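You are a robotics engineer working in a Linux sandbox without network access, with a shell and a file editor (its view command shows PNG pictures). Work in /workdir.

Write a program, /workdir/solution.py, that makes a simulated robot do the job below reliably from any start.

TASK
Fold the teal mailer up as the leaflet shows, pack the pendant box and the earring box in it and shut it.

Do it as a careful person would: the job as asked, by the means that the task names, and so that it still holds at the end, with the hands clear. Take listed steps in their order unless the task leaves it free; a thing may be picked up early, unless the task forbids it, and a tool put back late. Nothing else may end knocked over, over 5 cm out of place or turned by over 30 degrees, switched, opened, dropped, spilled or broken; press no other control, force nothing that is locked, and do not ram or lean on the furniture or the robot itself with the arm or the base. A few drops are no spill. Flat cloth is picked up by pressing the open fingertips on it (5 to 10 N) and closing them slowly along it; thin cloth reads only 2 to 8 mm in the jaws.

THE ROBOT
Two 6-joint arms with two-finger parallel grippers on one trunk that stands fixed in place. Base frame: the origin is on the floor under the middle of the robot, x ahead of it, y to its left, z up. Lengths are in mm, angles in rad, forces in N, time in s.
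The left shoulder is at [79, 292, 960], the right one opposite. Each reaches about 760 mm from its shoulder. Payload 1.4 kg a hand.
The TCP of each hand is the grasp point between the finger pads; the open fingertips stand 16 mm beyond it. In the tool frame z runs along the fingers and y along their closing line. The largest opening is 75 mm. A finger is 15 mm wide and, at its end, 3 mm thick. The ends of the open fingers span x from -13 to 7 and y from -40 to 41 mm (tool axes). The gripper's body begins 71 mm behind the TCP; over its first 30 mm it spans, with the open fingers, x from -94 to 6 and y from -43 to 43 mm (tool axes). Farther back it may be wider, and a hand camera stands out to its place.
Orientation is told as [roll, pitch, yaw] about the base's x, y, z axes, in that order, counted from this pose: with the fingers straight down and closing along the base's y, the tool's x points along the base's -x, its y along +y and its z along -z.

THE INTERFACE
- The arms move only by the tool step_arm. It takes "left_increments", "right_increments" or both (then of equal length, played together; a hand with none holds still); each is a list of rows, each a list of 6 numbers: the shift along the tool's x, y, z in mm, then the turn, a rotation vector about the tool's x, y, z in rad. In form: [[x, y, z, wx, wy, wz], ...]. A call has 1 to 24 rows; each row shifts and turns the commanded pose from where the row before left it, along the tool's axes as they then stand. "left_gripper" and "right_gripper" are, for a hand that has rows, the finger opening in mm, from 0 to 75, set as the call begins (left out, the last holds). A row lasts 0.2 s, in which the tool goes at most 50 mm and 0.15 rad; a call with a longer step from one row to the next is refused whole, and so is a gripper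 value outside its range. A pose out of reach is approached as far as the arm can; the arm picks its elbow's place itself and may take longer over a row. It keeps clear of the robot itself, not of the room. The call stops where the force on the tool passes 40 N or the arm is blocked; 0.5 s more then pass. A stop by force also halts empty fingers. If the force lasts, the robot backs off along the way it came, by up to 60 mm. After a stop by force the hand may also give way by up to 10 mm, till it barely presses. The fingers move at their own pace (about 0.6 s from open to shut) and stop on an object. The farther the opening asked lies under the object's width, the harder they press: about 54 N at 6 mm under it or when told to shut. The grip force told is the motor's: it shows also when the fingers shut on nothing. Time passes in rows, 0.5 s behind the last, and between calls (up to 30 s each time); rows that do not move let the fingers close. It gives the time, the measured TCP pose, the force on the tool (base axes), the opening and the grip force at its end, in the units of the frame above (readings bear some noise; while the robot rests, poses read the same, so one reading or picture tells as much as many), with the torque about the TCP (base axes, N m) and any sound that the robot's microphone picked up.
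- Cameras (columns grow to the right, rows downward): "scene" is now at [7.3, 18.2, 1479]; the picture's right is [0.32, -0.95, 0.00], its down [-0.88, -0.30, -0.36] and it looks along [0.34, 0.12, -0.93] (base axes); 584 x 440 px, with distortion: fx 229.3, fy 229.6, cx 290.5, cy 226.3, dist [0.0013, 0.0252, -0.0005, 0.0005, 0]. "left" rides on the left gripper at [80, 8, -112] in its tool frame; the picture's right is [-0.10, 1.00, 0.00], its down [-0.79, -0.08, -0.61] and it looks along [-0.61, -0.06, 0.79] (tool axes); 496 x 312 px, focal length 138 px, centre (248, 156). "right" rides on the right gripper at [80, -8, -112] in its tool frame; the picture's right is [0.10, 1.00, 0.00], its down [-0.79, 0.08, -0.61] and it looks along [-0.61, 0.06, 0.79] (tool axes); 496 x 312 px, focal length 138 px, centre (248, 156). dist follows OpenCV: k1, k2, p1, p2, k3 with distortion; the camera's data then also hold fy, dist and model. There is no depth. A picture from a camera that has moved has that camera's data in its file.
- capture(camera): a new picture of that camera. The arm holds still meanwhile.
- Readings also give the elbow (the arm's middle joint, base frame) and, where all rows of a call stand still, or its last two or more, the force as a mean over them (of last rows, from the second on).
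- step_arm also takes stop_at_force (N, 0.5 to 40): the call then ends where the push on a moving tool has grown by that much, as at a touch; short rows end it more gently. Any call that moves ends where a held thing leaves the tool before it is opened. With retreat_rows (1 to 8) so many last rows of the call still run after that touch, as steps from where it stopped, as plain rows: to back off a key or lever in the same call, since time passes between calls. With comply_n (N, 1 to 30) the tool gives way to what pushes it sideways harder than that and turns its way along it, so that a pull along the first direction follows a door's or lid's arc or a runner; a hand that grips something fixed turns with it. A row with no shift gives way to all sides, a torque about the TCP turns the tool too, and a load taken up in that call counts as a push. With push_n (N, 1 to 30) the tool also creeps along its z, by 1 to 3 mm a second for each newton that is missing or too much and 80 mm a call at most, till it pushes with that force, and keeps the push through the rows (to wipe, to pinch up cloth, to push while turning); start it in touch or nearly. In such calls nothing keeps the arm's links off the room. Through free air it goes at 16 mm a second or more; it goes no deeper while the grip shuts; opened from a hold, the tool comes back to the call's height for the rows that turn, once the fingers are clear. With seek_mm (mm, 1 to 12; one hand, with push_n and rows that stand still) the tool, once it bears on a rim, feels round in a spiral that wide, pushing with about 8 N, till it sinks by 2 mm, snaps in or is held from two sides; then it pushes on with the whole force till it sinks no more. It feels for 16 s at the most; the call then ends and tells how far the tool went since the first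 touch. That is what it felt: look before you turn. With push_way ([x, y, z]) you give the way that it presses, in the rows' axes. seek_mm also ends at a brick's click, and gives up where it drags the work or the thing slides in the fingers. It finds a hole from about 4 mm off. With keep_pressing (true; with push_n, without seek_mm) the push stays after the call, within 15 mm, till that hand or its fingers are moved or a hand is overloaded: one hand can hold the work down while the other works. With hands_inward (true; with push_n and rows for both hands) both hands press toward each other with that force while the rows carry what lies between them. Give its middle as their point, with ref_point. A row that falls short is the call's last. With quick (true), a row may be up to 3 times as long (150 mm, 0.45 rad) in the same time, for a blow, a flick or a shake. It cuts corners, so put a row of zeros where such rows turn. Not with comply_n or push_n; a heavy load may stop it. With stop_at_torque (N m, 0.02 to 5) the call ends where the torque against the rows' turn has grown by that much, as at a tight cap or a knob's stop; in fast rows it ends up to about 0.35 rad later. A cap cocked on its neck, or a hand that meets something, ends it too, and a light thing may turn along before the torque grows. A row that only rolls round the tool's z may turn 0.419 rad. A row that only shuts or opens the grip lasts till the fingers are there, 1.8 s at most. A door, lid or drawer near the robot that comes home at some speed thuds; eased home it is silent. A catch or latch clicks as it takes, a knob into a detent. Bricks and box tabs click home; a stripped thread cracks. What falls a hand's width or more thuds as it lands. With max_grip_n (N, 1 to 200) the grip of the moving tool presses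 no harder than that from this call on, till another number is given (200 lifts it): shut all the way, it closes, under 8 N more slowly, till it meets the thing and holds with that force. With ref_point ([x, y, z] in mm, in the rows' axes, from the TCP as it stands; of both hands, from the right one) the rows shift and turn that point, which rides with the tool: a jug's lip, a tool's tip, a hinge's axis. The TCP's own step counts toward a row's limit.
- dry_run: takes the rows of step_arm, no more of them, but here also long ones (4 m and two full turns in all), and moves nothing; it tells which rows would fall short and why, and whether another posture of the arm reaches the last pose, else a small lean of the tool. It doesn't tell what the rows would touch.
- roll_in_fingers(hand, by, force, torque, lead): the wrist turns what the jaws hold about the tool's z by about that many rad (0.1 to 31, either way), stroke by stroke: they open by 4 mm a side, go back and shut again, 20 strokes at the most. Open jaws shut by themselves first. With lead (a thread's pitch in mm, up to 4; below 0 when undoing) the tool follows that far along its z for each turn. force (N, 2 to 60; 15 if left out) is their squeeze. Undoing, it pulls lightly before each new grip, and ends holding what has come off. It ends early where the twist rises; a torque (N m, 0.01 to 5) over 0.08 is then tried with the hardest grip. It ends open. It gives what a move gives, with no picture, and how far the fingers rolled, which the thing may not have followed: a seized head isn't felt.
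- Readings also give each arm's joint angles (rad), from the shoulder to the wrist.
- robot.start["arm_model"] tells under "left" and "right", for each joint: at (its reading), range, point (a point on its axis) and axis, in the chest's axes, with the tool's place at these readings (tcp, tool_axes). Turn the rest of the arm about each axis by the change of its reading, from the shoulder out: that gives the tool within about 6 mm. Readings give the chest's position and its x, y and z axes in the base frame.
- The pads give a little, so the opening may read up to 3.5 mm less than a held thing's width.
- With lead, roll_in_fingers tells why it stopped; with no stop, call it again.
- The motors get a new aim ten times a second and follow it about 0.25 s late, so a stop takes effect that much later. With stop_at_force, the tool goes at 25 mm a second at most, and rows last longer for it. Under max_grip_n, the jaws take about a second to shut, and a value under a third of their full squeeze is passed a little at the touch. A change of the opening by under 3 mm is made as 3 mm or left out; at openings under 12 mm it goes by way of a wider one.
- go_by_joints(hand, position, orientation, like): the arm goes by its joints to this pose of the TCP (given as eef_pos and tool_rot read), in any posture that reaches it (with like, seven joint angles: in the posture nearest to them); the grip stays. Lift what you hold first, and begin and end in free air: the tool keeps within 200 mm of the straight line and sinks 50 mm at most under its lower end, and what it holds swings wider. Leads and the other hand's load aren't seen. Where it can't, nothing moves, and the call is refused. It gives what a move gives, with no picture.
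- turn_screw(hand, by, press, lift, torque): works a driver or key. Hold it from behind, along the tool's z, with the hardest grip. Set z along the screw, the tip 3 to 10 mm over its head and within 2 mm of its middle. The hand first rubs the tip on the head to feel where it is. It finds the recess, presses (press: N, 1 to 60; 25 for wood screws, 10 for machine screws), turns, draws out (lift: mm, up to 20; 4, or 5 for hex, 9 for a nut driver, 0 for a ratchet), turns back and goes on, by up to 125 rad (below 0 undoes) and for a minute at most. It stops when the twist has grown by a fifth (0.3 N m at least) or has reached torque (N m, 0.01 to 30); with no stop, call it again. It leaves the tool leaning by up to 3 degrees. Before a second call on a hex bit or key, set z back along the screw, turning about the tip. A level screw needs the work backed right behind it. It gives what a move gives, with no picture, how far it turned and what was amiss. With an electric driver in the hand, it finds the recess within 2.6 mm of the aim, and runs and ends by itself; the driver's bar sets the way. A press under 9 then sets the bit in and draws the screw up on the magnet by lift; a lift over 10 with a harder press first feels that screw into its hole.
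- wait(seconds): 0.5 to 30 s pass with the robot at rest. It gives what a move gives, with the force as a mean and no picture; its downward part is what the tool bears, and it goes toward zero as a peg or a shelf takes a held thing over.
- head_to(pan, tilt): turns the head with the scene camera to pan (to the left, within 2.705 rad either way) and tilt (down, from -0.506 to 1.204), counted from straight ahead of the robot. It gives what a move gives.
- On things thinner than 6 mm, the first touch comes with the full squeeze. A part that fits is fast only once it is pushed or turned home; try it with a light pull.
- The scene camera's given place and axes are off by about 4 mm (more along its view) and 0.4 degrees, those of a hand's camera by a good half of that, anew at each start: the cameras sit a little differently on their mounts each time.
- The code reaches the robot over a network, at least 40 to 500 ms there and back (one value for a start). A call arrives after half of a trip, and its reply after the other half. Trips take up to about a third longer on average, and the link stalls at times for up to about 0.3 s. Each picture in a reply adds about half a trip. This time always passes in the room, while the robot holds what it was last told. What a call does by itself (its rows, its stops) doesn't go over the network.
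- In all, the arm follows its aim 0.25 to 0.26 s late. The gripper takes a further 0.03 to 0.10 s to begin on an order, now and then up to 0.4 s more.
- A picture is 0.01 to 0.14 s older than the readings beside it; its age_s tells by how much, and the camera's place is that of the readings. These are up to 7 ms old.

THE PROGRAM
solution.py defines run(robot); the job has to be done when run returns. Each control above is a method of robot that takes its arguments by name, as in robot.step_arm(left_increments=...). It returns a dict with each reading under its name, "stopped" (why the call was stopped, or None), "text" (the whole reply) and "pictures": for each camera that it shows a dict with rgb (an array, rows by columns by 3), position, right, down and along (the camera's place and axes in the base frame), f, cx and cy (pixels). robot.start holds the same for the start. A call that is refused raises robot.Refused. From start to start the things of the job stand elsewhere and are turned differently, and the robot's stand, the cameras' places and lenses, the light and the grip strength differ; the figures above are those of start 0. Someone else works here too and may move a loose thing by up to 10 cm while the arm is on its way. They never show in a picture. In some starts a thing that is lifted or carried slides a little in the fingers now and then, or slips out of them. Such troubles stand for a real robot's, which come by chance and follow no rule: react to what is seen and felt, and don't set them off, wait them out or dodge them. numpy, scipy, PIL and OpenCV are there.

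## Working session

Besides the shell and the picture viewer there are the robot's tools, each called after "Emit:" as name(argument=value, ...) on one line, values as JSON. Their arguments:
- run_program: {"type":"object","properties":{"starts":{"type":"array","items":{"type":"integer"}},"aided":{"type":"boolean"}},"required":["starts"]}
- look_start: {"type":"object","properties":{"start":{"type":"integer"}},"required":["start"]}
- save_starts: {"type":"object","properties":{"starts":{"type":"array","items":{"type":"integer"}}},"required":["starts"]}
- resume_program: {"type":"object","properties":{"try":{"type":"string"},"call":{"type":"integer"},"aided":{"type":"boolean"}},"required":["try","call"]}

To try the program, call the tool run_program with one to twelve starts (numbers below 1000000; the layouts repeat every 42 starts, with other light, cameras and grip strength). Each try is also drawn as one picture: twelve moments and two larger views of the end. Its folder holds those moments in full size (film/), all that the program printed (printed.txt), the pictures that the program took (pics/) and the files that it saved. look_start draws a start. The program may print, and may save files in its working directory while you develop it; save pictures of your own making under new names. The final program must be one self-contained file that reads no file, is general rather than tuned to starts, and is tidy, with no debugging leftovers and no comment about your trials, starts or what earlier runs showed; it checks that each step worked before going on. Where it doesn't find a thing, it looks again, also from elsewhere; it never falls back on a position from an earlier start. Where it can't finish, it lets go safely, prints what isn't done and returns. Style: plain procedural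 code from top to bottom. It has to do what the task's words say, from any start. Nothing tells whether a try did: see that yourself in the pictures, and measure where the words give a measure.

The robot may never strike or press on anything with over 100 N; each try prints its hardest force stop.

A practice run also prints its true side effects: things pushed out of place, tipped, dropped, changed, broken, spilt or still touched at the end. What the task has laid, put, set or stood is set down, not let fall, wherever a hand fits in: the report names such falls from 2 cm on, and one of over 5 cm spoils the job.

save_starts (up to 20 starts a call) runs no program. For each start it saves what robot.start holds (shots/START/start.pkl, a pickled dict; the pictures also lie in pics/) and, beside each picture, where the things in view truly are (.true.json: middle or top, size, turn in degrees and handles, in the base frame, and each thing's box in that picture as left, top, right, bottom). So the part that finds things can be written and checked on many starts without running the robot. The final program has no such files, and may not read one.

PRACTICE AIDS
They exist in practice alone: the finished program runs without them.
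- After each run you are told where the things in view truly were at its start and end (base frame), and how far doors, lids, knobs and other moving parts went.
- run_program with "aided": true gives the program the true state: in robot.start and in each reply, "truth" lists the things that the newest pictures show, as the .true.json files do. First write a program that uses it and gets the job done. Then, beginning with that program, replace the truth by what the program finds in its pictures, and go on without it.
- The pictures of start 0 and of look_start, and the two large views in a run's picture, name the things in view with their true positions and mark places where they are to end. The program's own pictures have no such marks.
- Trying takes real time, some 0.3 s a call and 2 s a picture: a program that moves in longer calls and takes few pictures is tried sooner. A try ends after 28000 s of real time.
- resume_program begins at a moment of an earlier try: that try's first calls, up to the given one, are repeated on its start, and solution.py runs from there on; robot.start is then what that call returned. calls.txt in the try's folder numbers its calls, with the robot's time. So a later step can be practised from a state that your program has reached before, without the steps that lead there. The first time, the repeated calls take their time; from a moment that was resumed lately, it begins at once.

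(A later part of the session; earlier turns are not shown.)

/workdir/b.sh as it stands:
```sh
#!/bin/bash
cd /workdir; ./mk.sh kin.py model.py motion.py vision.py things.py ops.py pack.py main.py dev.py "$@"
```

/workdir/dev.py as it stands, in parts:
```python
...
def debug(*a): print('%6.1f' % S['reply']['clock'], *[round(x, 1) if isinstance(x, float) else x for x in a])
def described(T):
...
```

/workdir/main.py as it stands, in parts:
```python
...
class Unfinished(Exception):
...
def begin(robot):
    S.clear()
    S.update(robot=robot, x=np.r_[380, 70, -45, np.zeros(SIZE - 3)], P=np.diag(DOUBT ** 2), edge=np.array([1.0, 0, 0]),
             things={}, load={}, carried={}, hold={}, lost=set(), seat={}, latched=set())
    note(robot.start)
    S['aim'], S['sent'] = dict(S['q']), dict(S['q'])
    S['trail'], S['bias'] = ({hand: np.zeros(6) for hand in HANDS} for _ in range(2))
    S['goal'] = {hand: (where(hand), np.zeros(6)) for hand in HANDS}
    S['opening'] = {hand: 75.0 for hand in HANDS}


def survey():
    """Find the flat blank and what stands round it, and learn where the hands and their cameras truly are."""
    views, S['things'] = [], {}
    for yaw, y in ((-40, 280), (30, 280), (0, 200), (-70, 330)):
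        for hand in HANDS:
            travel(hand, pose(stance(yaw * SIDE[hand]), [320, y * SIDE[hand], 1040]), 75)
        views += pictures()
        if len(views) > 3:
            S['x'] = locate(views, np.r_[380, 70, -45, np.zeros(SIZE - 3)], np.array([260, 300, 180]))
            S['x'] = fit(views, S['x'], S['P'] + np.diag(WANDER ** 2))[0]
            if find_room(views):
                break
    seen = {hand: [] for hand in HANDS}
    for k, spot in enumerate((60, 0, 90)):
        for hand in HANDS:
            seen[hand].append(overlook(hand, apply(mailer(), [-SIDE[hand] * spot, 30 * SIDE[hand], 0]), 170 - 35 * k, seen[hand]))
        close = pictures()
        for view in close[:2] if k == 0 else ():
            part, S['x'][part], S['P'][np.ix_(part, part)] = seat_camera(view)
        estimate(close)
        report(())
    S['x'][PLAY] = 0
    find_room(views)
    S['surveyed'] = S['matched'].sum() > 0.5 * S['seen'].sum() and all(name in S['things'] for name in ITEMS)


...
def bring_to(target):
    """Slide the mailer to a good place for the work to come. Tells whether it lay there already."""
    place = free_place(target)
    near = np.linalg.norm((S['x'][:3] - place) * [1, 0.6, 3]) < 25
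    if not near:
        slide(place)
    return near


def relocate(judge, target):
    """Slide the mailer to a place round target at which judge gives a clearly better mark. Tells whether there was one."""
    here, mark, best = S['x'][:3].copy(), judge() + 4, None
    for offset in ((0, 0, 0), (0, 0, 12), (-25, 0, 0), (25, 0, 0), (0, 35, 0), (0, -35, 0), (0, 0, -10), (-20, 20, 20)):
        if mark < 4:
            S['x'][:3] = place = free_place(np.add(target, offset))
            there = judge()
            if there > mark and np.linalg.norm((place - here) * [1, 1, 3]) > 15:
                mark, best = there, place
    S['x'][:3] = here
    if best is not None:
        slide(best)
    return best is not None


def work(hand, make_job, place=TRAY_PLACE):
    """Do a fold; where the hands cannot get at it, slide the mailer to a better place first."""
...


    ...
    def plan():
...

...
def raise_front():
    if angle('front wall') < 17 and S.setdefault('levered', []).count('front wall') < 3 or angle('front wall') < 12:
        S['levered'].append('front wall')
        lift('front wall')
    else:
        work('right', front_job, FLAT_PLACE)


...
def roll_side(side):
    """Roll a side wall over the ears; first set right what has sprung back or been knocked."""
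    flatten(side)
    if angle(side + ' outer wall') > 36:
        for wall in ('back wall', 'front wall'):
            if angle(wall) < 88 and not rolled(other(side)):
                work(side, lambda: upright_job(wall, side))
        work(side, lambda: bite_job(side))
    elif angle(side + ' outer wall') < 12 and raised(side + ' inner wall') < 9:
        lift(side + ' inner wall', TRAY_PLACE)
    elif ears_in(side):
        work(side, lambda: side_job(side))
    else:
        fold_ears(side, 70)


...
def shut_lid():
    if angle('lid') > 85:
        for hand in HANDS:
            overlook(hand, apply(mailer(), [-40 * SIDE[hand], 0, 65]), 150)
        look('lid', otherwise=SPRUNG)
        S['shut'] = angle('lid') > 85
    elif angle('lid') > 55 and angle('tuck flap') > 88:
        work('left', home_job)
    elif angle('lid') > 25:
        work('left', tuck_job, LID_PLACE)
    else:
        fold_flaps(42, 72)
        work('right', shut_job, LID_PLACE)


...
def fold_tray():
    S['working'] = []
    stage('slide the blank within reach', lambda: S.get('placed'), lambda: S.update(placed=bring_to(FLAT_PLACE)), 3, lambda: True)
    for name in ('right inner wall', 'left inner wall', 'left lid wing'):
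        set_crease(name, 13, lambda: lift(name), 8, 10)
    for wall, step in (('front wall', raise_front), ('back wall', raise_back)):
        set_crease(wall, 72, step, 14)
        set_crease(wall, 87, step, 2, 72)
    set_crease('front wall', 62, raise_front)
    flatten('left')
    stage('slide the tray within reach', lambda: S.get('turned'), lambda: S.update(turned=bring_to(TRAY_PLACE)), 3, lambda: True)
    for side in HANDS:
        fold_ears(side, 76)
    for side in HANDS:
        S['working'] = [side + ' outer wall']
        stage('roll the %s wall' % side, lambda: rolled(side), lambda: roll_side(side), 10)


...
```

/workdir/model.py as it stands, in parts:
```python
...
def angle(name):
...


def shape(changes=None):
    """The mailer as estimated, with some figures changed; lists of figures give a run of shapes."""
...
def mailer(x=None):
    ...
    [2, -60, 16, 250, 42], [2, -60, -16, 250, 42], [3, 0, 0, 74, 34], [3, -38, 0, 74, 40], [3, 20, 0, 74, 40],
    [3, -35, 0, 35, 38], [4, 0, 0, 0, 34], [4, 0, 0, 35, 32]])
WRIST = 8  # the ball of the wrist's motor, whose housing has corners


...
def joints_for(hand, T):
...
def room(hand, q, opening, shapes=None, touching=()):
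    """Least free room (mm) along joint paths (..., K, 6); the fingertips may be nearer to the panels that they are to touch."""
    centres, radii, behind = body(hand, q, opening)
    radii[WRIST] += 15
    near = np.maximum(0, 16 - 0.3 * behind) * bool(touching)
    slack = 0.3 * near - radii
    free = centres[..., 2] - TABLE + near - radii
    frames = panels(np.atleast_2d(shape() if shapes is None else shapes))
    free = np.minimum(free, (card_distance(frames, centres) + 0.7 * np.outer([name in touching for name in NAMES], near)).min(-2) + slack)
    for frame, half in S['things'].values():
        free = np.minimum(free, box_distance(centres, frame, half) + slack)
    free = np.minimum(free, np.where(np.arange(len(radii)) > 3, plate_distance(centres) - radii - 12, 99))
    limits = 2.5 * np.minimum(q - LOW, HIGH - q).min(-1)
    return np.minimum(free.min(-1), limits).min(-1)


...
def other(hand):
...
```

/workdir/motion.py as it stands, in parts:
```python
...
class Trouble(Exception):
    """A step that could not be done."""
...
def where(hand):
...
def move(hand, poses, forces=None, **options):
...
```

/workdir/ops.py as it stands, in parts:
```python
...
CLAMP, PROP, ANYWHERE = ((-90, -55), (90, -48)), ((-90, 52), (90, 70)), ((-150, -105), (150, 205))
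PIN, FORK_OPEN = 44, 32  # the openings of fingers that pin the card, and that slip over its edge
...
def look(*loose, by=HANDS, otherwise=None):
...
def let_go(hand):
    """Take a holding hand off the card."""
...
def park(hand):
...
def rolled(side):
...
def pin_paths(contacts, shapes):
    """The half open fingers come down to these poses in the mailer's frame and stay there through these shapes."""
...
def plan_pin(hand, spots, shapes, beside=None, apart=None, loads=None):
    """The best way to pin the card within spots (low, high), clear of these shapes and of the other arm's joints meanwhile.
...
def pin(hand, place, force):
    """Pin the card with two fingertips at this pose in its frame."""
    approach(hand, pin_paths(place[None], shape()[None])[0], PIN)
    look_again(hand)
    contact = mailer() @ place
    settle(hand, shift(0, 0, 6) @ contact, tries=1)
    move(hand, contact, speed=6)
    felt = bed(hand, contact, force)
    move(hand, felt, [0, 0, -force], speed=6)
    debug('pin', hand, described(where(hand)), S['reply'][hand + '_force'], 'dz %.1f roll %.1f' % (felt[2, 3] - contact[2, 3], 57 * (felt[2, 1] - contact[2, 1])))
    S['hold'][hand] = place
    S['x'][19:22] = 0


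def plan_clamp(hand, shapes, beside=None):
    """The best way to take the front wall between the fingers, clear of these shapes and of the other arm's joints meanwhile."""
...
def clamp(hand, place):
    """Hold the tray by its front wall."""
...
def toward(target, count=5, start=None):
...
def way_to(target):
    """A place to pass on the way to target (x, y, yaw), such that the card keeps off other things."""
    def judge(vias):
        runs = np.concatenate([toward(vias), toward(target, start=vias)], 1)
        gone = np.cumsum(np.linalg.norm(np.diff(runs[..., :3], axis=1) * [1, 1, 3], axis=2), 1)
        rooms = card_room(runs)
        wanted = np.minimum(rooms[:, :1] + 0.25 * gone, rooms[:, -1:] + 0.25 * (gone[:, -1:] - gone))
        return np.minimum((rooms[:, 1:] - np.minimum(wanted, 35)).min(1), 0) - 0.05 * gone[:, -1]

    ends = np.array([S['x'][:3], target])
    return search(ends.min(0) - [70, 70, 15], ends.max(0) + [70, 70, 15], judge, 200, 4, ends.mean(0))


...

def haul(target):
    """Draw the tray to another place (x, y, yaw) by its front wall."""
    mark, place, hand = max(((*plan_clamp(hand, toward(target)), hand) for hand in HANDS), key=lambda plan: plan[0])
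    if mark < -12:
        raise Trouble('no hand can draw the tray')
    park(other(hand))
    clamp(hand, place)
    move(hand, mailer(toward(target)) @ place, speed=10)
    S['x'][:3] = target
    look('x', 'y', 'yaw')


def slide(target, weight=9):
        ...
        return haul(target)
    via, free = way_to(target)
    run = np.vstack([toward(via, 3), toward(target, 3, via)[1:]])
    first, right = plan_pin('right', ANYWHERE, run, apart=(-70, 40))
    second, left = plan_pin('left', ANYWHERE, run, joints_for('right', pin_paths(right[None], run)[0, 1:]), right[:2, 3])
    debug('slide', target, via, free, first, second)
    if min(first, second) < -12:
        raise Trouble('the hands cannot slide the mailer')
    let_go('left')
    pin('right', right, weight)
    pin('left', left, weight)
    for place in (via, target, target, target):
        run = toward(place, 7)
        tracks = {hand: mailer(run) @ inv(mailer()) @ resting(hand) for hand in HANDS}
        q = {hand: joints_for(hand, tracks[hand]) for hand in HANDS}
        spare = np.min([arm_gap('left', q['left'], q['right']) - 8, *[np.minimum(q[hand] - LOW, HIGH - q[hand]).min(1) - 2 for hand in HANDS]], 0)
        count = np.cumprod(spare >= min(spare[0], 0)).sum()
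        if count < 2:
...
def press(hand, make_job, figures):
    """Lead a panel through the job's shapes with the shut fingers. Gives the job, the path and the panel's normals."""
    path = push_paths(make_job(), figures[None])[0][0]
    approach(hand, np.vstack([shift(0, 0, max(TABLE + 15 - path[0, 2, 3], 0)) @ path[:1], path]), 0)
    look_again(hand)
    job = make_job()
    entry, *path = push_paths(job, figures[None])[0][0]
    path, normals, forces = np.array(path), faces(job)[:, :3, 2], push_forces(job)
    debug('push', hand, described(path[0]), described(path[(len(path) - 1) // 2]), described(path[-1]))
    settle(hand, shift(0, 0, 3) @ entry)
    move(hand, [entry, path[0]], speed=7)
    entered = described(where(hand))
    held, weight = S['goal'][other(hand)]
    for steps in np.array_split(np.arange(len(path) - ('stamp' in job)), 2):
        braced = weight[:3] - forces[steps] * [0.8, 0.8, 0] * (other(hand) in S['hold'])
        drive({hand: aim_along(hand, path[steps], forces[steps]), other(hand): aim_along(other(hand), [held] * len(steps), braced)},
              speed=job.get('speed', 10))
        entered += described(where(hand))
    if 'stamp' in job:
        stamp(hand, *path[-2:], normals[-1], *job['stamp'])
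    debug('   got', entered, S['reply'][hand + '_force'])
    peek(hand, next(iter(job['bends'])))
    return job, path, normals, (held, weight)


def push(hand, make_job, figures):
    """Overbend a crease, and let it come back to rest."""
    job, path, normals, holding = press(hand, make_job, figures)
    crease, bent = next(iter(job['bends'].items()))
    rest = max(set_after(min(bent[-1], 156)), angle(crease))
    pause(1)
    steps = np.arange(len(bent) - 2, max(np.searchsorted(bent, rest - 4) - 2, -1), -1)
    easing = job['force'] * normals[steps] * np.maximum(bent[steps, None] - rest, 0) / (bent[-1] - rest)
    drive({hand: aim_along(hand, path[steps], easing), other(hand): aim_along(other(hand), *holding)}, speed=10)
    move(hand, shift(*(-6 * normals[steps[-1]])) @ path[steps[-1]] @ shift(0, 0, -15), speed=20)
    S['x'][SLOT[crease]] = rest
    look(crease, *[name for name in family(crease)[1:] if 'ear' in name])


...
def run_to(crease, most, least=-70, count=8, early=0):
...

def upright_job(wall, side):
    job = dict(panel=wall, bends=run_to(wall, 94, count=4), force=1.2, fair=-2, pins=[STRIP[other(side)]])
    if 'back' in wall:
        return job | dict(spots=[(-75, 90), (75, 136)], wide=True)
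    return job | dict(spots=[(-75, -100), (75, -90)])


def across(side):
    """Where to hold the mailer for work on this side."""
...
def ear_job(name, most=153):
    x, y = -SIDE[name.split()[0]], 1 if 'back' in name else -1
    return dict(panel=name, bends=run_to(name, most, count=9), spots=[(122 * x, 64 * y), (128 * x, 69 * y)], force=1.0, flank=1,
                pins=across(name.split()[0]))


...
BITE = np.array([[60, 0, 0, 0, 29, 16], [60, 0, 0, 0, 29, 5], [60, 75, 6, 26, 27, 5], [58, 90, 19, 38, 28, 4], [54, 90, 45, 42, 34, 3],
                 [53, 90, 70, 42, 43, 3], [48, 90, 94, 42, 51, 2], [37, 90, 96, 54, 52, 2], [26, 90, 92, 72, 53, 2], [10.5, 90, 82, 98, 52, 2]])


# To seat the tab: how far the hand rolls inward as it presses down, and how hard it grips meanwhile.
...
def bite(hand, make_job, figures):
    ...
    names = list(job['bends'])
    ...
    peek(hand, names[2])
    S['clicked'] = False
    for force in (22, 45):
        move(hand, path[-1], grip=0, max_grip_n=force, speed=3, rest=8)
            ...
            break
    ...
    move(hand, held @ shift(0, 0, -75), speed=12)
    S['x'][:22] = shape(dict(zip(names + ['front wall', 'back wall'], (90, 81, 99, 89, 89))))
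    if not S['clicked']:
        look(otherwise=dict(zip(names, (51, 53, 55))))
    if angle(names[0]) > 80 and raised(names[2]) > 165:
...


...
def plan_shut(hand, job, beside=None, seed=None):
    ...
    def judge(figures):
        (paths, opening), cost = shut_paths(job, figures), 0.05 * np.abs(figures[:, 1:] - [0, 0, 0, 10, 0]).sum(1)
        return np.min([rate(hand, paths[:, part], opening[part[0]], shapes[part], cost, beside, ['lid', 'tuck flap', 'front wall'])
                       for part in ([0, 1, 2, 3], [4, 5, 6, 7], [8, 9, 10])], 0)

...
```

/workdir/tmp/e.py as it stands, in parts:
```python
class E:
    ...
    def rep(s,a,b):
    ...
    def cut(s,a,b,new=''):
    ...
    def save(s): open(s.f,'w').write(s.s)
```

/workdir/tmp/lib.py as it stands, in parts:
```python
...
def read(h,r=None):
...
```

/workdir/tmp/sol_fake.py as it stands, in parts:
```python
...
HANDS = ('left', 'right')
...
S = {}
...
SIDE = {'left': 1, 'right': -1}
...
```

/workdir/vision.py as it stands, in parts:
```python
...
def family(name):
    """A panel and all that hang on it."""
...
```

```bash
cd /workdir/tmp && export OMP_NUM_THREADS=1 OPENBLAS_NUM_THREADS=1; python3 - <<'E'
from e import E
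E('model.py').rep("""    [3, -35, 0, 35, 38], [4, 0, 0, 0, 34], [4, 0, 0, 35, 32]])
WRIST = 8  # the ball of the wrist's motor, whose housing has corners
""","""    [3, -35, 0, 35, 38], [4, 0, 0, 0, 34], [4, 0, 0, 35, 32], *[[3, -66, y, z, 25] for y in (-16, 16) for z in (58, 90)]])
""").rep("    radii[WRIST] += 15\n","").save()
E('ops.py').cut("def haul(target):","    let_go('left')\n    pin('right', right, weight)",'''def haul(run):
    """Draw the tray through these shapes by its front wall. Tells whether a hand could."""
    mark, place, hand = max(((*plan_clamp(hand, run), hand) for hand in HANDS), key=lambda plan: plan[0])
    debug('haul', hand, mark)
    if mark > -12:
        park(other(hand))
        clamp(hand, place)
        move(hand, mailer(run[1:]) @ place, speed=10)
        S['x'][:3] = run[-1, :3]
        look('x', 'y', 'yaw', 'front wall')
    return mark > -12


def plan_slide(run, hand):
    """A place for each hand to pin the card while it is slid through these shapes; this hand has the first choice."""
    first, place = plan_pin(hand, ANYWHERE, run, apart=(70 * SIDE[hand], 40))
    second, beside = plan_pin(other(hand), ANYWHERE, run, joints_for(hand, pin_paths(place[None], run)[0, 1:]), place[:2, 3])
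    return min(first, second), {hand: place, other(hand): beside}


def slide(target, weight=9):
    """Slide the card to another place (x, y, yaw) under both hands. Tells whether they could get at it."""
    via = way_to(target)
    run = np.vstack([toward(via, 3), toward(target, 3, via)[1:]])
    mark, places = (-99, None) if S['latched'] else plan_slide(run, 'right')
    debug('slide', target, via, mark)
    if mark < 2 and angle('front wall') > 68 and haul(run):
        return True
    for hand in ('left', 'right', 'left'):
        if mark < 2 and not S['latched']:
            mark, places = max((mark, places), plan_slide(run, hand), key=lambda plan: plan[0])
    if mark < -12:
        return False
''').save()
E
sed -n '/^def slide/,/^# ---/p' ../ops.py | sed -n '12,22p'; cat e.py
```

```text
    if mark < -12:
        return False
    let_go('left')
    pin('right', right, weight)
    pin('left', left, weight)
    for place in (via, target, target, target):
        run = toward(place, 7)
        tracks = {hand: mailer(run) @ inv(mailer()) @ resting(hand) for hand in HANDS}
        q = {hand: joints_for(hand, tracks[hand]) for hand in HANDS}
        spare = np.min([arm_gap('left', q['left'], q['right']) - 8, *[np.minimum(q[hand] - LOW, HIGH - q[hand]).min(1) - 2 for hand in HANDS]], 0)
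        count = np.cumprod(spare >= min(spare[0], 0)).sum()
class E:
    def __init__(s,f): s.f='/workdir/'+f; s.s=open(s.f).read()
    def rep(s,a,b):
        assert s.s.count(a)>=1, a
        s.s=s.s.replace(a,b,1); return s
    def cut(s,a,b,new=''):
        i=s.s.index(a); j=s.s.index(b,i) if b else len(s.s)
        s.s=s.s[:i]+new+s.s[j:]; return s
    def save(s): open(s.f,'w').write(s.s)
```

```bash
cd /workdir && for n in 163 134 166; do sed -n '/== .* shut the lid/,$p' runs/085_start$n/out.txt | grep -E "==|look|fork|push|slide|While" | cut -c1-120 | sed "s/^ */$n /" | head -11; done;  sed -n '/== .* fold the right lid wing/,/shut the lid/p' runs/085_start131/out.txt | grep -v look | cut -c1-100 | awk '/plan/{printf "%s/%s ",$7,$9; next} 1' | head
```

```text
163 1600.0 == 877 shut the lid
163 1615.0   look 87/117   WRONG lwt 81(76) liw 99(104)
163 1630.0   look 50/53 at 445,51,741,-80 t0  WRONG lwt 81(76) liw 99(104)
163 1661.9   look 93/112   WRONG lwt 81(76) liw 99(104)
163 1661.9 == 918 shut the lid
163 1678.8   look 123/136   WRONG l 82(87) lwt 81(76) liw 99(104)
163 1678.8 == 926 shut the lid
163 1693.8   look 103/122   WRONG lwt 81(76) liw 99(104)
163 1693.8 push left (-0 -31 73|y28 l20>172) (-0 -32 69|y27 l20>175) (-0 -32 63|y26 l20>-178)
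163 1710.3   look 93/112   WRONG lwt 81(76) liw 99(104)
163 1710.3 == 948 shut the lid
134 1696.1 == 845 shut the lid
134 1729.6   look 72/79 at 414,62,741,-79 t0 off [-4.3 -3.7  0.3] 
134 1765.6   look 84/101   WRONG l 83(92)
134 1765.6 == 887 shut the lid
134 1784.3   look 99/114   WRONG l 85(92)
134 1784.3 push left (0 -31 71|y53 l5>-119) (0 -31 68|y53 l6>-116) (0 -31 62|y53 l5>-122)
134 1802.1 == 910 shut the lid
134 1812.8 == 915 take the hands clear
134 1823.2   look 48/54 fw 89 bw 91 l 92 tf 88 lfe 90 lbe 90 low 90 lwt 78 liw 101 llw 90 rfe 90 rbe 89 row 90 rwt 81 riw 99
166 1363.3 == 819 shut the lid
166 1391.2   look 77/88 at 449,45,741,-82 t0 off [-3.2 -3.1 -0.7] 
166 1421.2   look 72/84   WRONG l 85(91)
166 1421.2 == 859 shut the lid
166 1435.7   look 105/137   WRONG l 87(91)
166 1435.7 push left (0 -30 73|y46 l49>-179) (0 -31 71|y46 l48>-178) (0 -31 65|y45 l49>-176)
166 1450.8 == 881 shut the lid
166 1460.4 == 886 take the hands clear
166 1469.7   look 49/54 fw 89 bw 91 l 92 tf 88 lfe 90 lbe 89 low 90 lwt 81 liw 98 llw 89 rfe 90 rbe 89 row 90 rwt 82 riw 98 
1699.4 == 995 fold the right lid wing
work/pin work/pin work/pin work/pin work/pin work/pin work/pin work/pin work/pin work/pin work/pin work/pin work/pin work/pin work/pin While trying to fold the right lid wing: the hands cannot get at the right lid wing.
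1746.4 == 1006 fold the right lid wing
work/pin work/pin work/pin work/pin work/pin work/pin work/pin work/pin work/pin work/pin work/pin work/pin 1794.6 clamp left (23 -51 35|y0 l12>-13) [-1.7, 3.0, 0.3] 2.2 42.7
work/same work/pin work/pin work/pin While trying to fold the right lid wing: the hands cannot get at the right lid wing.
1838.7 == 1028 fold the right lid wing
work/pin work/pin work/pin work/pin work/pin work/pin work/pin work/pin work/pin work/pin work/pin work/pin 1885.3 clamp left (24 -52 37|y-0 l12>-4) [-2.6, 2.1, 0.7] 2.2 52.2
work/same work/pin work/pin work/pin 1935.5 clamp left (-21 -55 40|y-179 l24>-179) [-1.4, 0.9, 8.4] 2.5 51.9
1944.4 push right (116 61 101|y79 l82>7) (101 17 100|y76 l60>-4) (47 40 108|y59 l81>-44)
1952.7    got (116 59 100|y78 l82>7)(101 11 101|y76 l61>-3)(50 39 97|y58 l78>-43) [-0.7, 0.0, 0.0]
```

```bash
cd /workdir/tmp && export OMP_NUM_THREADS=1 OPENBLAS_NUM_THREADS=1; python3 - <<'E'
from e import E
E('ops.py').rep("""    pin('right', right, weight)
    pin('left', left, weight)
""","""    for hand in ('right', 'left'):
        pin(hand, places[hand], weight)
""").rep("""    for hand in HANDS:
        let_go(hand)


# ---------------------------------------------------------------- lifting""","""    for hand in HANDS:
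        let_go(hand)
    return True


# ---------------------------------------------------------------- lifting""").rep("ends.mean(0))\n","ends.mean(0))[0]\n"
).rep("""    move(hand, felt, [0, 0, -force], speed=6)
""","""    move(hand, felt, [0, 0, -force], speed=6)
    excess = S['reply'][hand + '_force'][2] - 26
    if excess > 1:
        move(hand, felt, [0, 0, min(excess, 8) - force], speed=6)
""").rep("""    for steps in np.array_split(np.arange(len(path) - ('stamp' in job)), 2):
""","""    for half, steps in enumerate(np.array_split(np.arange(len(path) - ('stamp' in job)), 2)):
""").rep("""        entered += described(where(hand))
""","""        entered += described(where(hand))
        if half == 0 and np.linalg.norm((where(hand) - path[steps[-1]])[:3, 3]) > 20:
            move(hand, [*path[steps[::-1]], entry], speed=10)
            raise Trouble('the %s does not give way' % job['panel'])
""").rep("easing = job['force'] * normals[steps]","easing = np.max(job['force']) * normals[steps]"
).rep("""def upright_job(wall, side):
    job = dict(panel=wall, bends=run_to(wall, 94, count=4), force=1.2,""","""def upright_job(wall, side, most=93):
    job = dict(panel=wall, bends=run_to(wall, most, count=4), force=0.7,"""
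).rep("""    return dict(panel=name, bends=run_to(name, most, count=9), spots=[(122 * x, 64 * y), (128 * x, 69 * y)], force=1.0, flank=1,
                pins=across(name.split()[0]))""","""    near, far = (116, 121) if 'back' in name else (120, 126)
    return dict(panel=name, bends=run_to(name, most, count=9), spots=[(near * x, 67 * y), (far * x, 72 * y)], force=np.linspace(0.2, 1.3, 9), flank=1,
                pins=across(name.split()[0]))"""
).rep("""    S['clicked'] = False
""","""    S['clicked'], S['x'][:22] = False, shape(dict(zip(names, UNLATCHED)))
    if S['opening'][other(hand)] == PIN:
        move(other(hand), S['goal'][other(hand)][0], [0, 0, -12], speed=6)
""").rep("look(otherwise=dict(zip(names, (51, 53, 55))))","look(otherwise=dict(zip(names, UNLATCHED)))"
).rep("(90, 81, 99, 89, 89))))","(*LATCHED, 89, 89))))"
).rep("""2], [10.5, 90, 82, 98, 52, 2]])

""","""2], [10.5, 90, 82, 98, 52, 2]])
LATCHED, UNLATCHED = (90, 81, 99), (51, 45, 63)
""").rep("""0.05 * np.abs(figures[:, 1:] - [0, 0, 0, 10, 0]).sum(1)
""","""0.05 * np.abs(figures[:, 1:] - [0, 0, 0, 10, 0]).sum(1)
        cost += 1.1 * np.maximum(np.abs(figures[:, 1]) - 30, 0)  # fingers that slant far slip off the flap
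""").save()
E('main.py').rep("""    if best is not None:
        slide(best)
    return best is not None""","""    return best is not None and slide(best)""").rep("""    near = np.linalg.norm((S['x'][:3] - place) * [1, 0.6, 3]) < 25
    if not near:
        slide(place)
    return near""","""    return np.linalg.norm((S['x'][:3] - place) * [1, 0.6, 3]) < 25 or not slide(place)""").rep("Tells whether it lay there already.","Tells whether there is no more to be done."
).rep("""    if angle('front wall') < 17 and S.setdefault('levered', []).count('front wall') < 3 or angle('front wall') < 12:
        S['levered'].append('front wall')
""","""    if angle('front wall') < max(21 - 1.5 * S['levered'], 13):
        S['levered'] += 1
""").rep("seat={}, latched=set())","seat={}, latched=set(), levered=0)"
).rep("""            if angle(wall) < 88 and not rolled(other(side)):
                work(side, lambda: upright_job(wall, side))
""","""            for most in (88, 93):  # a wall that leans in pinches the inner wall, one that leans out raises its ear
                if angle(wall) < 85 and not rolled(other(side)):
                    work(side, lambda: upright_job(wall, side, most))
""").rep("""    if angle('lid') > 85:
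        for hand""","""    if angle('lid') > 85 and S.get('pressed'):
        for hand""").rep("""    elif angle('lid') > 55 and angle('tuck flap') > 88:
""","""    elif angle('lid') > 80 or angle('lid') > 55 and angle('tuck flap') > 88:
        S['pressed'] = True
""").rep("S['working'] = [side + ' outer wall']","S['working'] = family(side + ' outer wall')").save()
E
grep -n "def family" -A5 ../model.py; grep -n "def estimate" -A42 ../vision.py | cut -c1-170; cat t10.py | head -30
```

```text
302:def estimate(views, loose=(), otherwise=None):
303-    """Bring the estimate up to date. The loose creases have been worked on and may stand anywhere;
304-    otherwise tells where creases would stand if the last step has failed."""
305-    def widened(names, by):
306-        return P + np.diag(np.isin(np.arange(SIZE), [SLOT[name] for name in names]) * by ** 2)
307-
308-    def better(start, P, by=0):
309-        result = fit(views, np.r_[start[:22], x[22:]], P)
310-        return result if merit(views, result) > merit(views, best) + by else best
311-
312-    for view in views:
313-        view['cover'] = card_marks(view)
314-    x, P = S['x'].copy(), S['P'].copy()
315-    x[PLAY] = P[PLAY] = P[:, PLAY] = 0
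316-    P += np.diag(WANDER ** 2)
317-    P = widened([*loose, *(otherwise or ())], 8)
318-    best = fit(views, x, P)
319-    for reach in ([50, 50, 20], [130, 130, 50]):
320-        if best[3].sum() < (0.6 if reach[0] < 100 else 0.45) * best[2].sum() + 5:
321-            P = widened(['x', 'y', 'yaw', 'tilt'], 5)
322-            best = better(x, P)
323-            best = better(locate(views, x, np.array(reach)), P)
324-    if otherwise:
325-        failed = np.r_[varied(best[0], list(otherwise), [list(otherwise.values())])[0], x[22:]]
326-        best = better(scan(views, failed, [name for name in otherwise if 'top' not in name])[0], P)
327-    for name in NAMES[1:]:
328-        if 'top' not in name and not settled(name, best[0]):
329-            names = [name, name.replace('outer', 'inner')][:1 + ('outer' in name and name in loose)]
330-            found, gain = scan(views, best[0], names)
331-            jump = np.abs(found - best[0]).max()
332-            if jump > 6 and gain > (0.5 if name in loose else 2 + 0.1 * jump):
333-                wide = widened(names, 8)
334-                result = better(found, wide, 0 if name in loose else 3 + 0.25 * jump)
335-                best, P = result, P if result is best else wide
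336-    S['x'], S['P'], S['seen'], S['matched'] = best
337-    S['x'][3:19] = [settled(name, S['x']) or angle(name) for name in NAMES[1:]]
from t1 import *
import re
def stages(d): return [(int(l.split()[2]),' '.join(l.split()[3:])) for l in open(d+'/out.txt') if ' == ' in l]
def mk(hand,job):
    m,place,fig=plan_fold(hand,job,2); return '%.0f'%m, fig
for d in sorted(glob.glob('/workdir/runs/084_start*'))[int(sys.argv[1])::2]:
    r=d.split('/')[-1]; st=stages(d); o=[]
    if len(st)<20: continue
    def at(name,k=0): ld(r,[n for n,s in st if name in s][k]); S['hold']={}
    try:
        at('front wall',-1); seta(fw=20); m,f=mk('right',front_job()); o.append('f1 %s %s'%(m,described(push_paths(front_job(),f[None])[0][0,-1]).split()[-1]))
        at('back wall'); m,f=mk('left',scoop_job()); o.append('scoop '+m)
        seta(bw=45); m,f=mk('left',back_job()); o.append('back %s %s'%(m,described(push_paths(back_job(),f[None])[0][0,-1]).split()[-1]))
        at('left back ear'); o.append('lbe '+mk('left',ear_job('left back ear'))[0])
        at('roll the left'); o.append('side '+mk('left',side_job('left'))[0])
        seta(low=45); o.append('bite '+mk('left',bite_job('left'))[0])
        at('roll the right'); o.append('rside '+mk('right',side_job('right'))[0])
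        seta(rlw=29); o.append('flat '+mk('right',flatten_job('right'))[0])
        seta(row=45,rlw=0); o.append('rbite '+mk('right',bite_job('right'))[0])
        at('left lid wing',-1); o.append('wing '+mk('left',wing_job('left'))[0])
    except IndexError: pass
    print(r[9:],*o,sep=' | ',flush=True)
```

```bash
cd /workdir && ls && wc -l kin.py model.py motion.py vision.py things.py ops.py pack.py main.py dev.py && cat b.sh && ./b.sh && python3 -c "import ast;ast.parse(open('solution.py').read())" && wc -l solution.py
```

```text
__pycache__
b.sh
cal0.py
calls.sh
colfit.py
corners.pkl
crop.py
dev.py
embed.py
fake.py
fit0.py
fs.sh
g.sh
grid
kin.py
lib.py
logpics.py
logv.py
main.py
mk.sh
model.py
mont.py
motion.py
off.py
old
ops.py
out.sh
outs.sh
pack.py
pics
plot.py
prim.py
rooms.pkl
rp.py
runs
shots
show.sh
solution.py
spheres.npy
st.sh
start0
state.py
things.py
tmp
tr.sh
util.py
v.sh
vision.py
vt.py
w.sh
x0.py
x1.py
x2.py
x3.py
   114 kin.py
   206 model.py
   242 motion.py
   337 vision.py
   101 things.py
   876 ops.py
   221 pack.py
   293 main.py
   133 dev.py
  2523 total
#!/bin/bash
cd /workdir; ./mk.sh kin.py model.py motion.py vision.py things.py ops.py pack.py main.py dev.py "$@"
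2515 solution.py
```

```bash
cd /workdir && cat main.py
```

```text
from pack import *


# ---------------------------------------------------------------- the job

# Where both hands get at the flat blank, at the tray and at its lid.
FLAT_PLACE, TRAY_PLACE, LID_PLACE = (395, 45, -69), (420, 45, -78), (435, 50, -79)


class Unfinished(Exception):
    """A part of the job that could not be done."""


def begin(robot):
    S.clear()
    S.update(robot=robot, x=np.r_[380, 70, -45, np.zeros(SIZE - 3)], P=np.diag(DOUBT ** 2), edge=np.array([1.0, 0, 0]),
             things={}, load={}, carried={}, hold={}, lost=set(), seat={}, latched=set(), levered=0)
    note(robot.start)
    S['aim'], S['sent'] = dict(S['q']), dict(S['q'])
    S['trail'], S['bias'] = ({hand: np.zeros(6) for hand in HANDS} for _ in range(2))
    S['goal'] = {hand: (where(hand), np.zeros(6)) for hand in HANDS}
    S['opening'] = {hand: 75.0 for hand in HANDS}


def survey():
    """Find the flat blank and what stands round it, and learn where the hands and their cameras truly are."""
    views, S['things'] = [], {}
    for yaw, y in ((-40, 280), (30, 280), (0, 200), (-70, 330)):
        for hand in HANDS:
            travel(hand, pose(stance(yaw * SIDE[hand]), [320, y * SIDE[hand], 1040]), 75)
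        views += pictures()
        if len(views) > 3:
            S['x'] = locate(views, np.r_[380, 70, -45, np.zeros(SIZE - 3)], np.array([260, 300, 180]))
            S['x'] = fit(views, S['x'], S['P'] + np.diag(WANDER ** 2))[0]
            if find_room(views):
                break
    seen = {hand: [] for hand in HANDS}
    for k, spot in enumerate((60, 0, 90)):
        for hand in HANDS:
            seen[hand].append(overlook(hand, apply(mailer(), [-SIDE[hand] * spot, 30 * SIDE[hand], 0]), 170 - 35 * k, seen[hand]))
        close = pictures()
        for view in close[:2] if k == 0 else ():
            part, S['x'][part], S['P'][np.ix_(part, part)] = seat_camera(view)
        estimate(close)
        report(())
    S['x'][PLAY] = 0
    find_room(views)
    S['surveyed'] = S['matched'].sum() > 0.5 * S['seen'].sum() and all(name in S['things'] for name in ITEMS)


def free_place(target):
    """The place nearest to target at which the mailer lies on the table, clear of other things."""
    def judge(figures):
        shapes = shape(dict(zip(('x', 'y', 'yaw'), figures.T)))
        pins = inland(apply(mailer(figures), [(125, 0, 0), (-125, 0, 0), (0, -30, 0)])).min(1)
        ends = apply(mailer(figures), [(-265, 0, 8), (265, 0, 8)])
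        scoops = np.min([box_distance(ends, *thing) for thing in S['things'].values()], (0, 2)) + 99 * (angle('back wall') < 60)
        free = np.minimum(card_room(shapes), 14) + np.minimum(pins - 40, 0) + 0.5 * np.minimum(scoops - 30, 0)
        return free - 0.2 * np.linalg.norm((figures - target) * [1.3, 1, 5], axis=1)

    return search(np.subtract(target, (70, 90, 15)), np.add(target, (70, 90, 15)), judge, 300, 5, target)[0]


def bring_to(target):
    """Slide the mailer to a good place for the work to come. Tells whether there is no more to be done."""
    place = free_place(target)
    return np.linalg.norm((S['x'][:3] - place) * [1, 0.6, 3]) < 25 or not slide(place)


def relocate(judge, target):
    """Slide the mailer to a place round target at which judge gives a clearly better mark. Tells whether there was one."""
    here, mark, best = S['x'][:3].copy(), judge() + 4, None
    for offset in ((0, 0, 0), (0, 0, 12), (-25, 0, 0), (25, 0, 0), (0, 35, 0), (0, -35, 0), (0, 0, -10), (-20, 20, 20)):
        if mark < 4:
            S['x'][:3] = place = free_place(np.add(target, offset))
            there = judge()
            if there > mark and np.linalg.norm((place - here) * [1, 1, 3]) > 15:
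                mark, best = there, place
    S['x'][:3] = here
    return best is not None and slide(best)


def work(hand, make_job, place=TRAY_PLACE):
    """Do a fold; where the hands cannot get at it, slide the mailer to a better place first."""
    if not fold(hand, make_job, 0):
        relocate(lambda: ease(hand, make_job()), place)
        if not fold(hand, make_job, 12):
            raise Trouble('the hands cannot get at the ' + make_job()['panel'])


def lift(name, place=FLAT_PLACE):
    def plan():
        return max((plan_lever(hand, name) for hand in HANDS), key=lambda plan: plan[0])

    mark, hand, figures = plan()
    debug('plan lever', name, mark)
    if mark < 4 and relocate(lambda: plan()[0] - 4, place):
        mark, hand, figures = plan()
    if mark < -12:
        raise Trouble('no hand can get at the ' + name)
    lever(name, hand, figures)


def raise_front():
    if angle('front wall') < max(21 - 1.5 * S['levered'], 13):
        S['levered'] += 1
        lift('front wall')
    else:
        work('right', front_job, FLAT_PLACE)


def raise_back():
    if angle('back wall') > 30:
        work('left', back_job, FLAT_PLACE)
    elif angle('left lid wing') < 12 and angle('back wall') < 12:
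        lift('left lid wing')
    else:
        work('left', scoop_job, FLAT_PLACE)


def flatten(side):
    """A lid wing that stands forward would catch the side wall as it is rolled."""
    S['working'] = [side + ' lid wing']
    stage('flatten the %s lid wing' % side, lambda: angle(side + ' lid wing') < 7, lambda: work(side, lambda: flatten_job(side), FLAT_PLACE), 3, lambda: True)


def fold_ears(side, least):
    def fold_ear(name):
        wall = BLANK[name][0]
        work(side, lambda: upright_job(wall, side) if angle(wall) < 58 else ear_job(name))

    for name in (side + ' back ear', side + ' front ear'):
        set_crease(name, least, lambda: fold_ear(name), 6, 66)


def ears_in(side):
    """Look from above whether both ears of this side stand clear of its wall."""
    ears = [side + ' back ear', side + ' front ear']
    overlook(side, apply(mailer(), [-105 * SIDE[side], 0, 30]), 125)
    look(*ears)
    return min(map(angle, ears)) >= 66


def roll_side(side):
    """Roll a side wall over the ears; first set right what has sprung back or been knocked."""
    flatten(side)
    if angle(side + ' outer wall') > 36:
        for wall in ('back wall', 'front wall'):
            for most in (88, 93):  # a wall that leans in pinches the inner wall, one that leans out raises its ear
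                if angle(wall) < 85 and not rolled(other(side)):
                    work(side, lambda: upright_job(wall, side, most))
        work(side, lambda: bite_job(side))
    elif angle(side + ' outer wall') < 12 and raised(side + ' inner wall') < 9:
        lift(side + ' inner wall', TRAY_PLACE)
    elif ears_in(side):
        work(side, lambda: side_job(side))
    else:
        fold_ears(side, 70)


def fold_flaps(tuck, wings):
    set_crease('tuck flap', tuck, lambda: work('left', tuck_job, LID_PLACE), 4, 38)
    for side in HANDS:
        set_crease(side + ' lid wing', wings, lambda: work(side, lambda: wing_job(side), LID_PLACE), 5, 70)


def shut_lid():
    if angle('lid') > 85 and S.get('pressed'):
        for hand in HANDS:
            overlook(hand, apply(mailer(), [-40 * SIDE[hand], 0, 65]), 150)
        look('lid', otherwise=SPRUNG)
        S['shut'] = angle('lid') > 85
    elif angle('lid') > 80 or angle('lid') > 55 and angle('tuck flap') > 88:
        S['pressed'] = True
        work('left', home_job)
    elif angle('lid') > 25:
        work('left', tuck_job, LID_PLACE)
    else:
        fold_flaps(42, 72)
        work('right', shut_job, LID_PLACE)


def back_off(hand):
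    """Take a hand off whatever it touches, wherever it has stopped."""
    S['hold'].pop(hand, None)
    T, width = where(hand), S['reply'][hand + '_width']
    if hand not in S['load'] and S['reply'][hand + '_grasp_force'] > 4 and width > 1.5:
        move(hand, T, grip=min(width + 16, 75), max_grip_n=200, rest=1)
    if np.linalg.norm((T - home(hand))[:3, 3]) > 25:
        goal = shift(0, 0, 45) @ T if hand in S['load'] else shift(0, 0, 15) @ T @ shift(0, 0, -35)
        crowded = arm_gap(hand, joints_for(hand, goal), S['q'][other(hand)]) < 5
        try:
            move(hand, shift(0, 45 * SIDE[hand] * crowded) @ goal, speed=30 if crowded else 12)
        except Trouble:
            S['lost'].add(hand)


def recover():
    """After a mishap, take the hands off and see anew how things stand."""
    lost = [name for name, (hand, _) in S['carried'].items() if abs(S['reply'][hand + '_width'] - 2 * ITEMS[name][1] - 1) > 7]
    for name in lost:
        release(name)
    for hand in sorted(HANDS, key=lambda hand: hand in S['hold']):
        back_off(hand)
    look()
    for hand in HANDS:
        if hand not in S['load']:
            overlook(hand, apply(mailer(), [-60 * SIDE[hand], 30, 40]), 170)
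    look(*S['working'])
    for name in lost:
        seek(name, S['things'][name][0][:2, 3], 150)


def stage(what, done, step, tries, enough=None):
    """Repeat a step till it has done its work."""
    for _ in range(tries):
        if done():
            return
        try:
            if S.pop('upset', False):
                recover()
            if not done():
                step()
        except (Trouble, S['robot'].Refused, np.linalg.LinAlgError) as trouble:
            print('While trying to %s: %s.' % (what, trouble))
            S['upset'] = True
    if not (enough or done)():
        raise Unfinished(what)


def set_crease(name, least, step, tries=4, enough=None):
    S['working'] = [name]
    stage('fold the ' + name, lambda: raised(name) >= least, step, tries, lambda: raised(name) >= (enough or least))


def fold_tray():
    S['working'] = []
    stage('slide the blank within reach', lambda: S.get('placed'), lambda: S.update(placed=bring_to(FLAT_PLACE)), 3, lambda: True)
    for name in ('right inner wall', 'left inner wall', 'left lid wing'):
        set_crease(name, 13, lambda: lift(name), 8, 10)
    for wall, step in (('front wall', raise_front), ('back wall', raise_back)):
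        set_crease(wall, 72, step, 14)
        set_crease(wall, 87, step, 2, 72)
    set_crease('front wall', 62, raise_front)
    flatten('left')
    stage('slide the tray within reach', lambda: S.get('turned'), lambda: S.update(turned=bring_to(TRAY_PLACE)), 3, lambda: True)
    for side in HANDS:
        fold_ears(side, 76)
    for side in HANDS:
        S['working'] = family(side + ' outer wall')
        stage('roll the %s wall' % side, lambda: rolled(side), lambda: roll_side(side), 10)


def pack_boxes():
    def find_both():
        park('left')
        for name in ITEMS:
            seek(name, S['things'][name][0][:2, 3], 70)
        S['found'] = True

    S['working'] = []
    stage('find the boxes', lambda: S.get('found'), find_both, 3)
    stage('pack the boxes', lambda: not S['carried'] and all(map(in_tray, ITEMS)), pack_step, 20)
    for name in ITEMS:
        S['things'].pop(name, None)


def shut_mailer():
    fold_flaps(46, 80)
    S['working'] = ['lid', 'tuck flap']
    stage('shut the lid', lambda: S.get('shut'), shut_lid, 10)


def withdraw():
    for name in list(S['carried']):
        put(name)
    for hand in HANDS:
        park(hand)
    S['withdrawn'] = True


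def run(robot):
    begin(robot)
    try:
        S['working'] = []
        stage('find the mailer and the boxes', lambda: S.get('surveyed'), survey, 3)
        fold_tray()
        pack_boxes()
        shut_mailer()
        print('The mailer is folded, packed and shut.')
    except Unfinished as what:
        print('Not done: could not %s, nor go on to the steps after it.' % what)
    stage('take the hands clear', lambda: S.get('withdrawn'), withdraw, 4, lambda: True)
```

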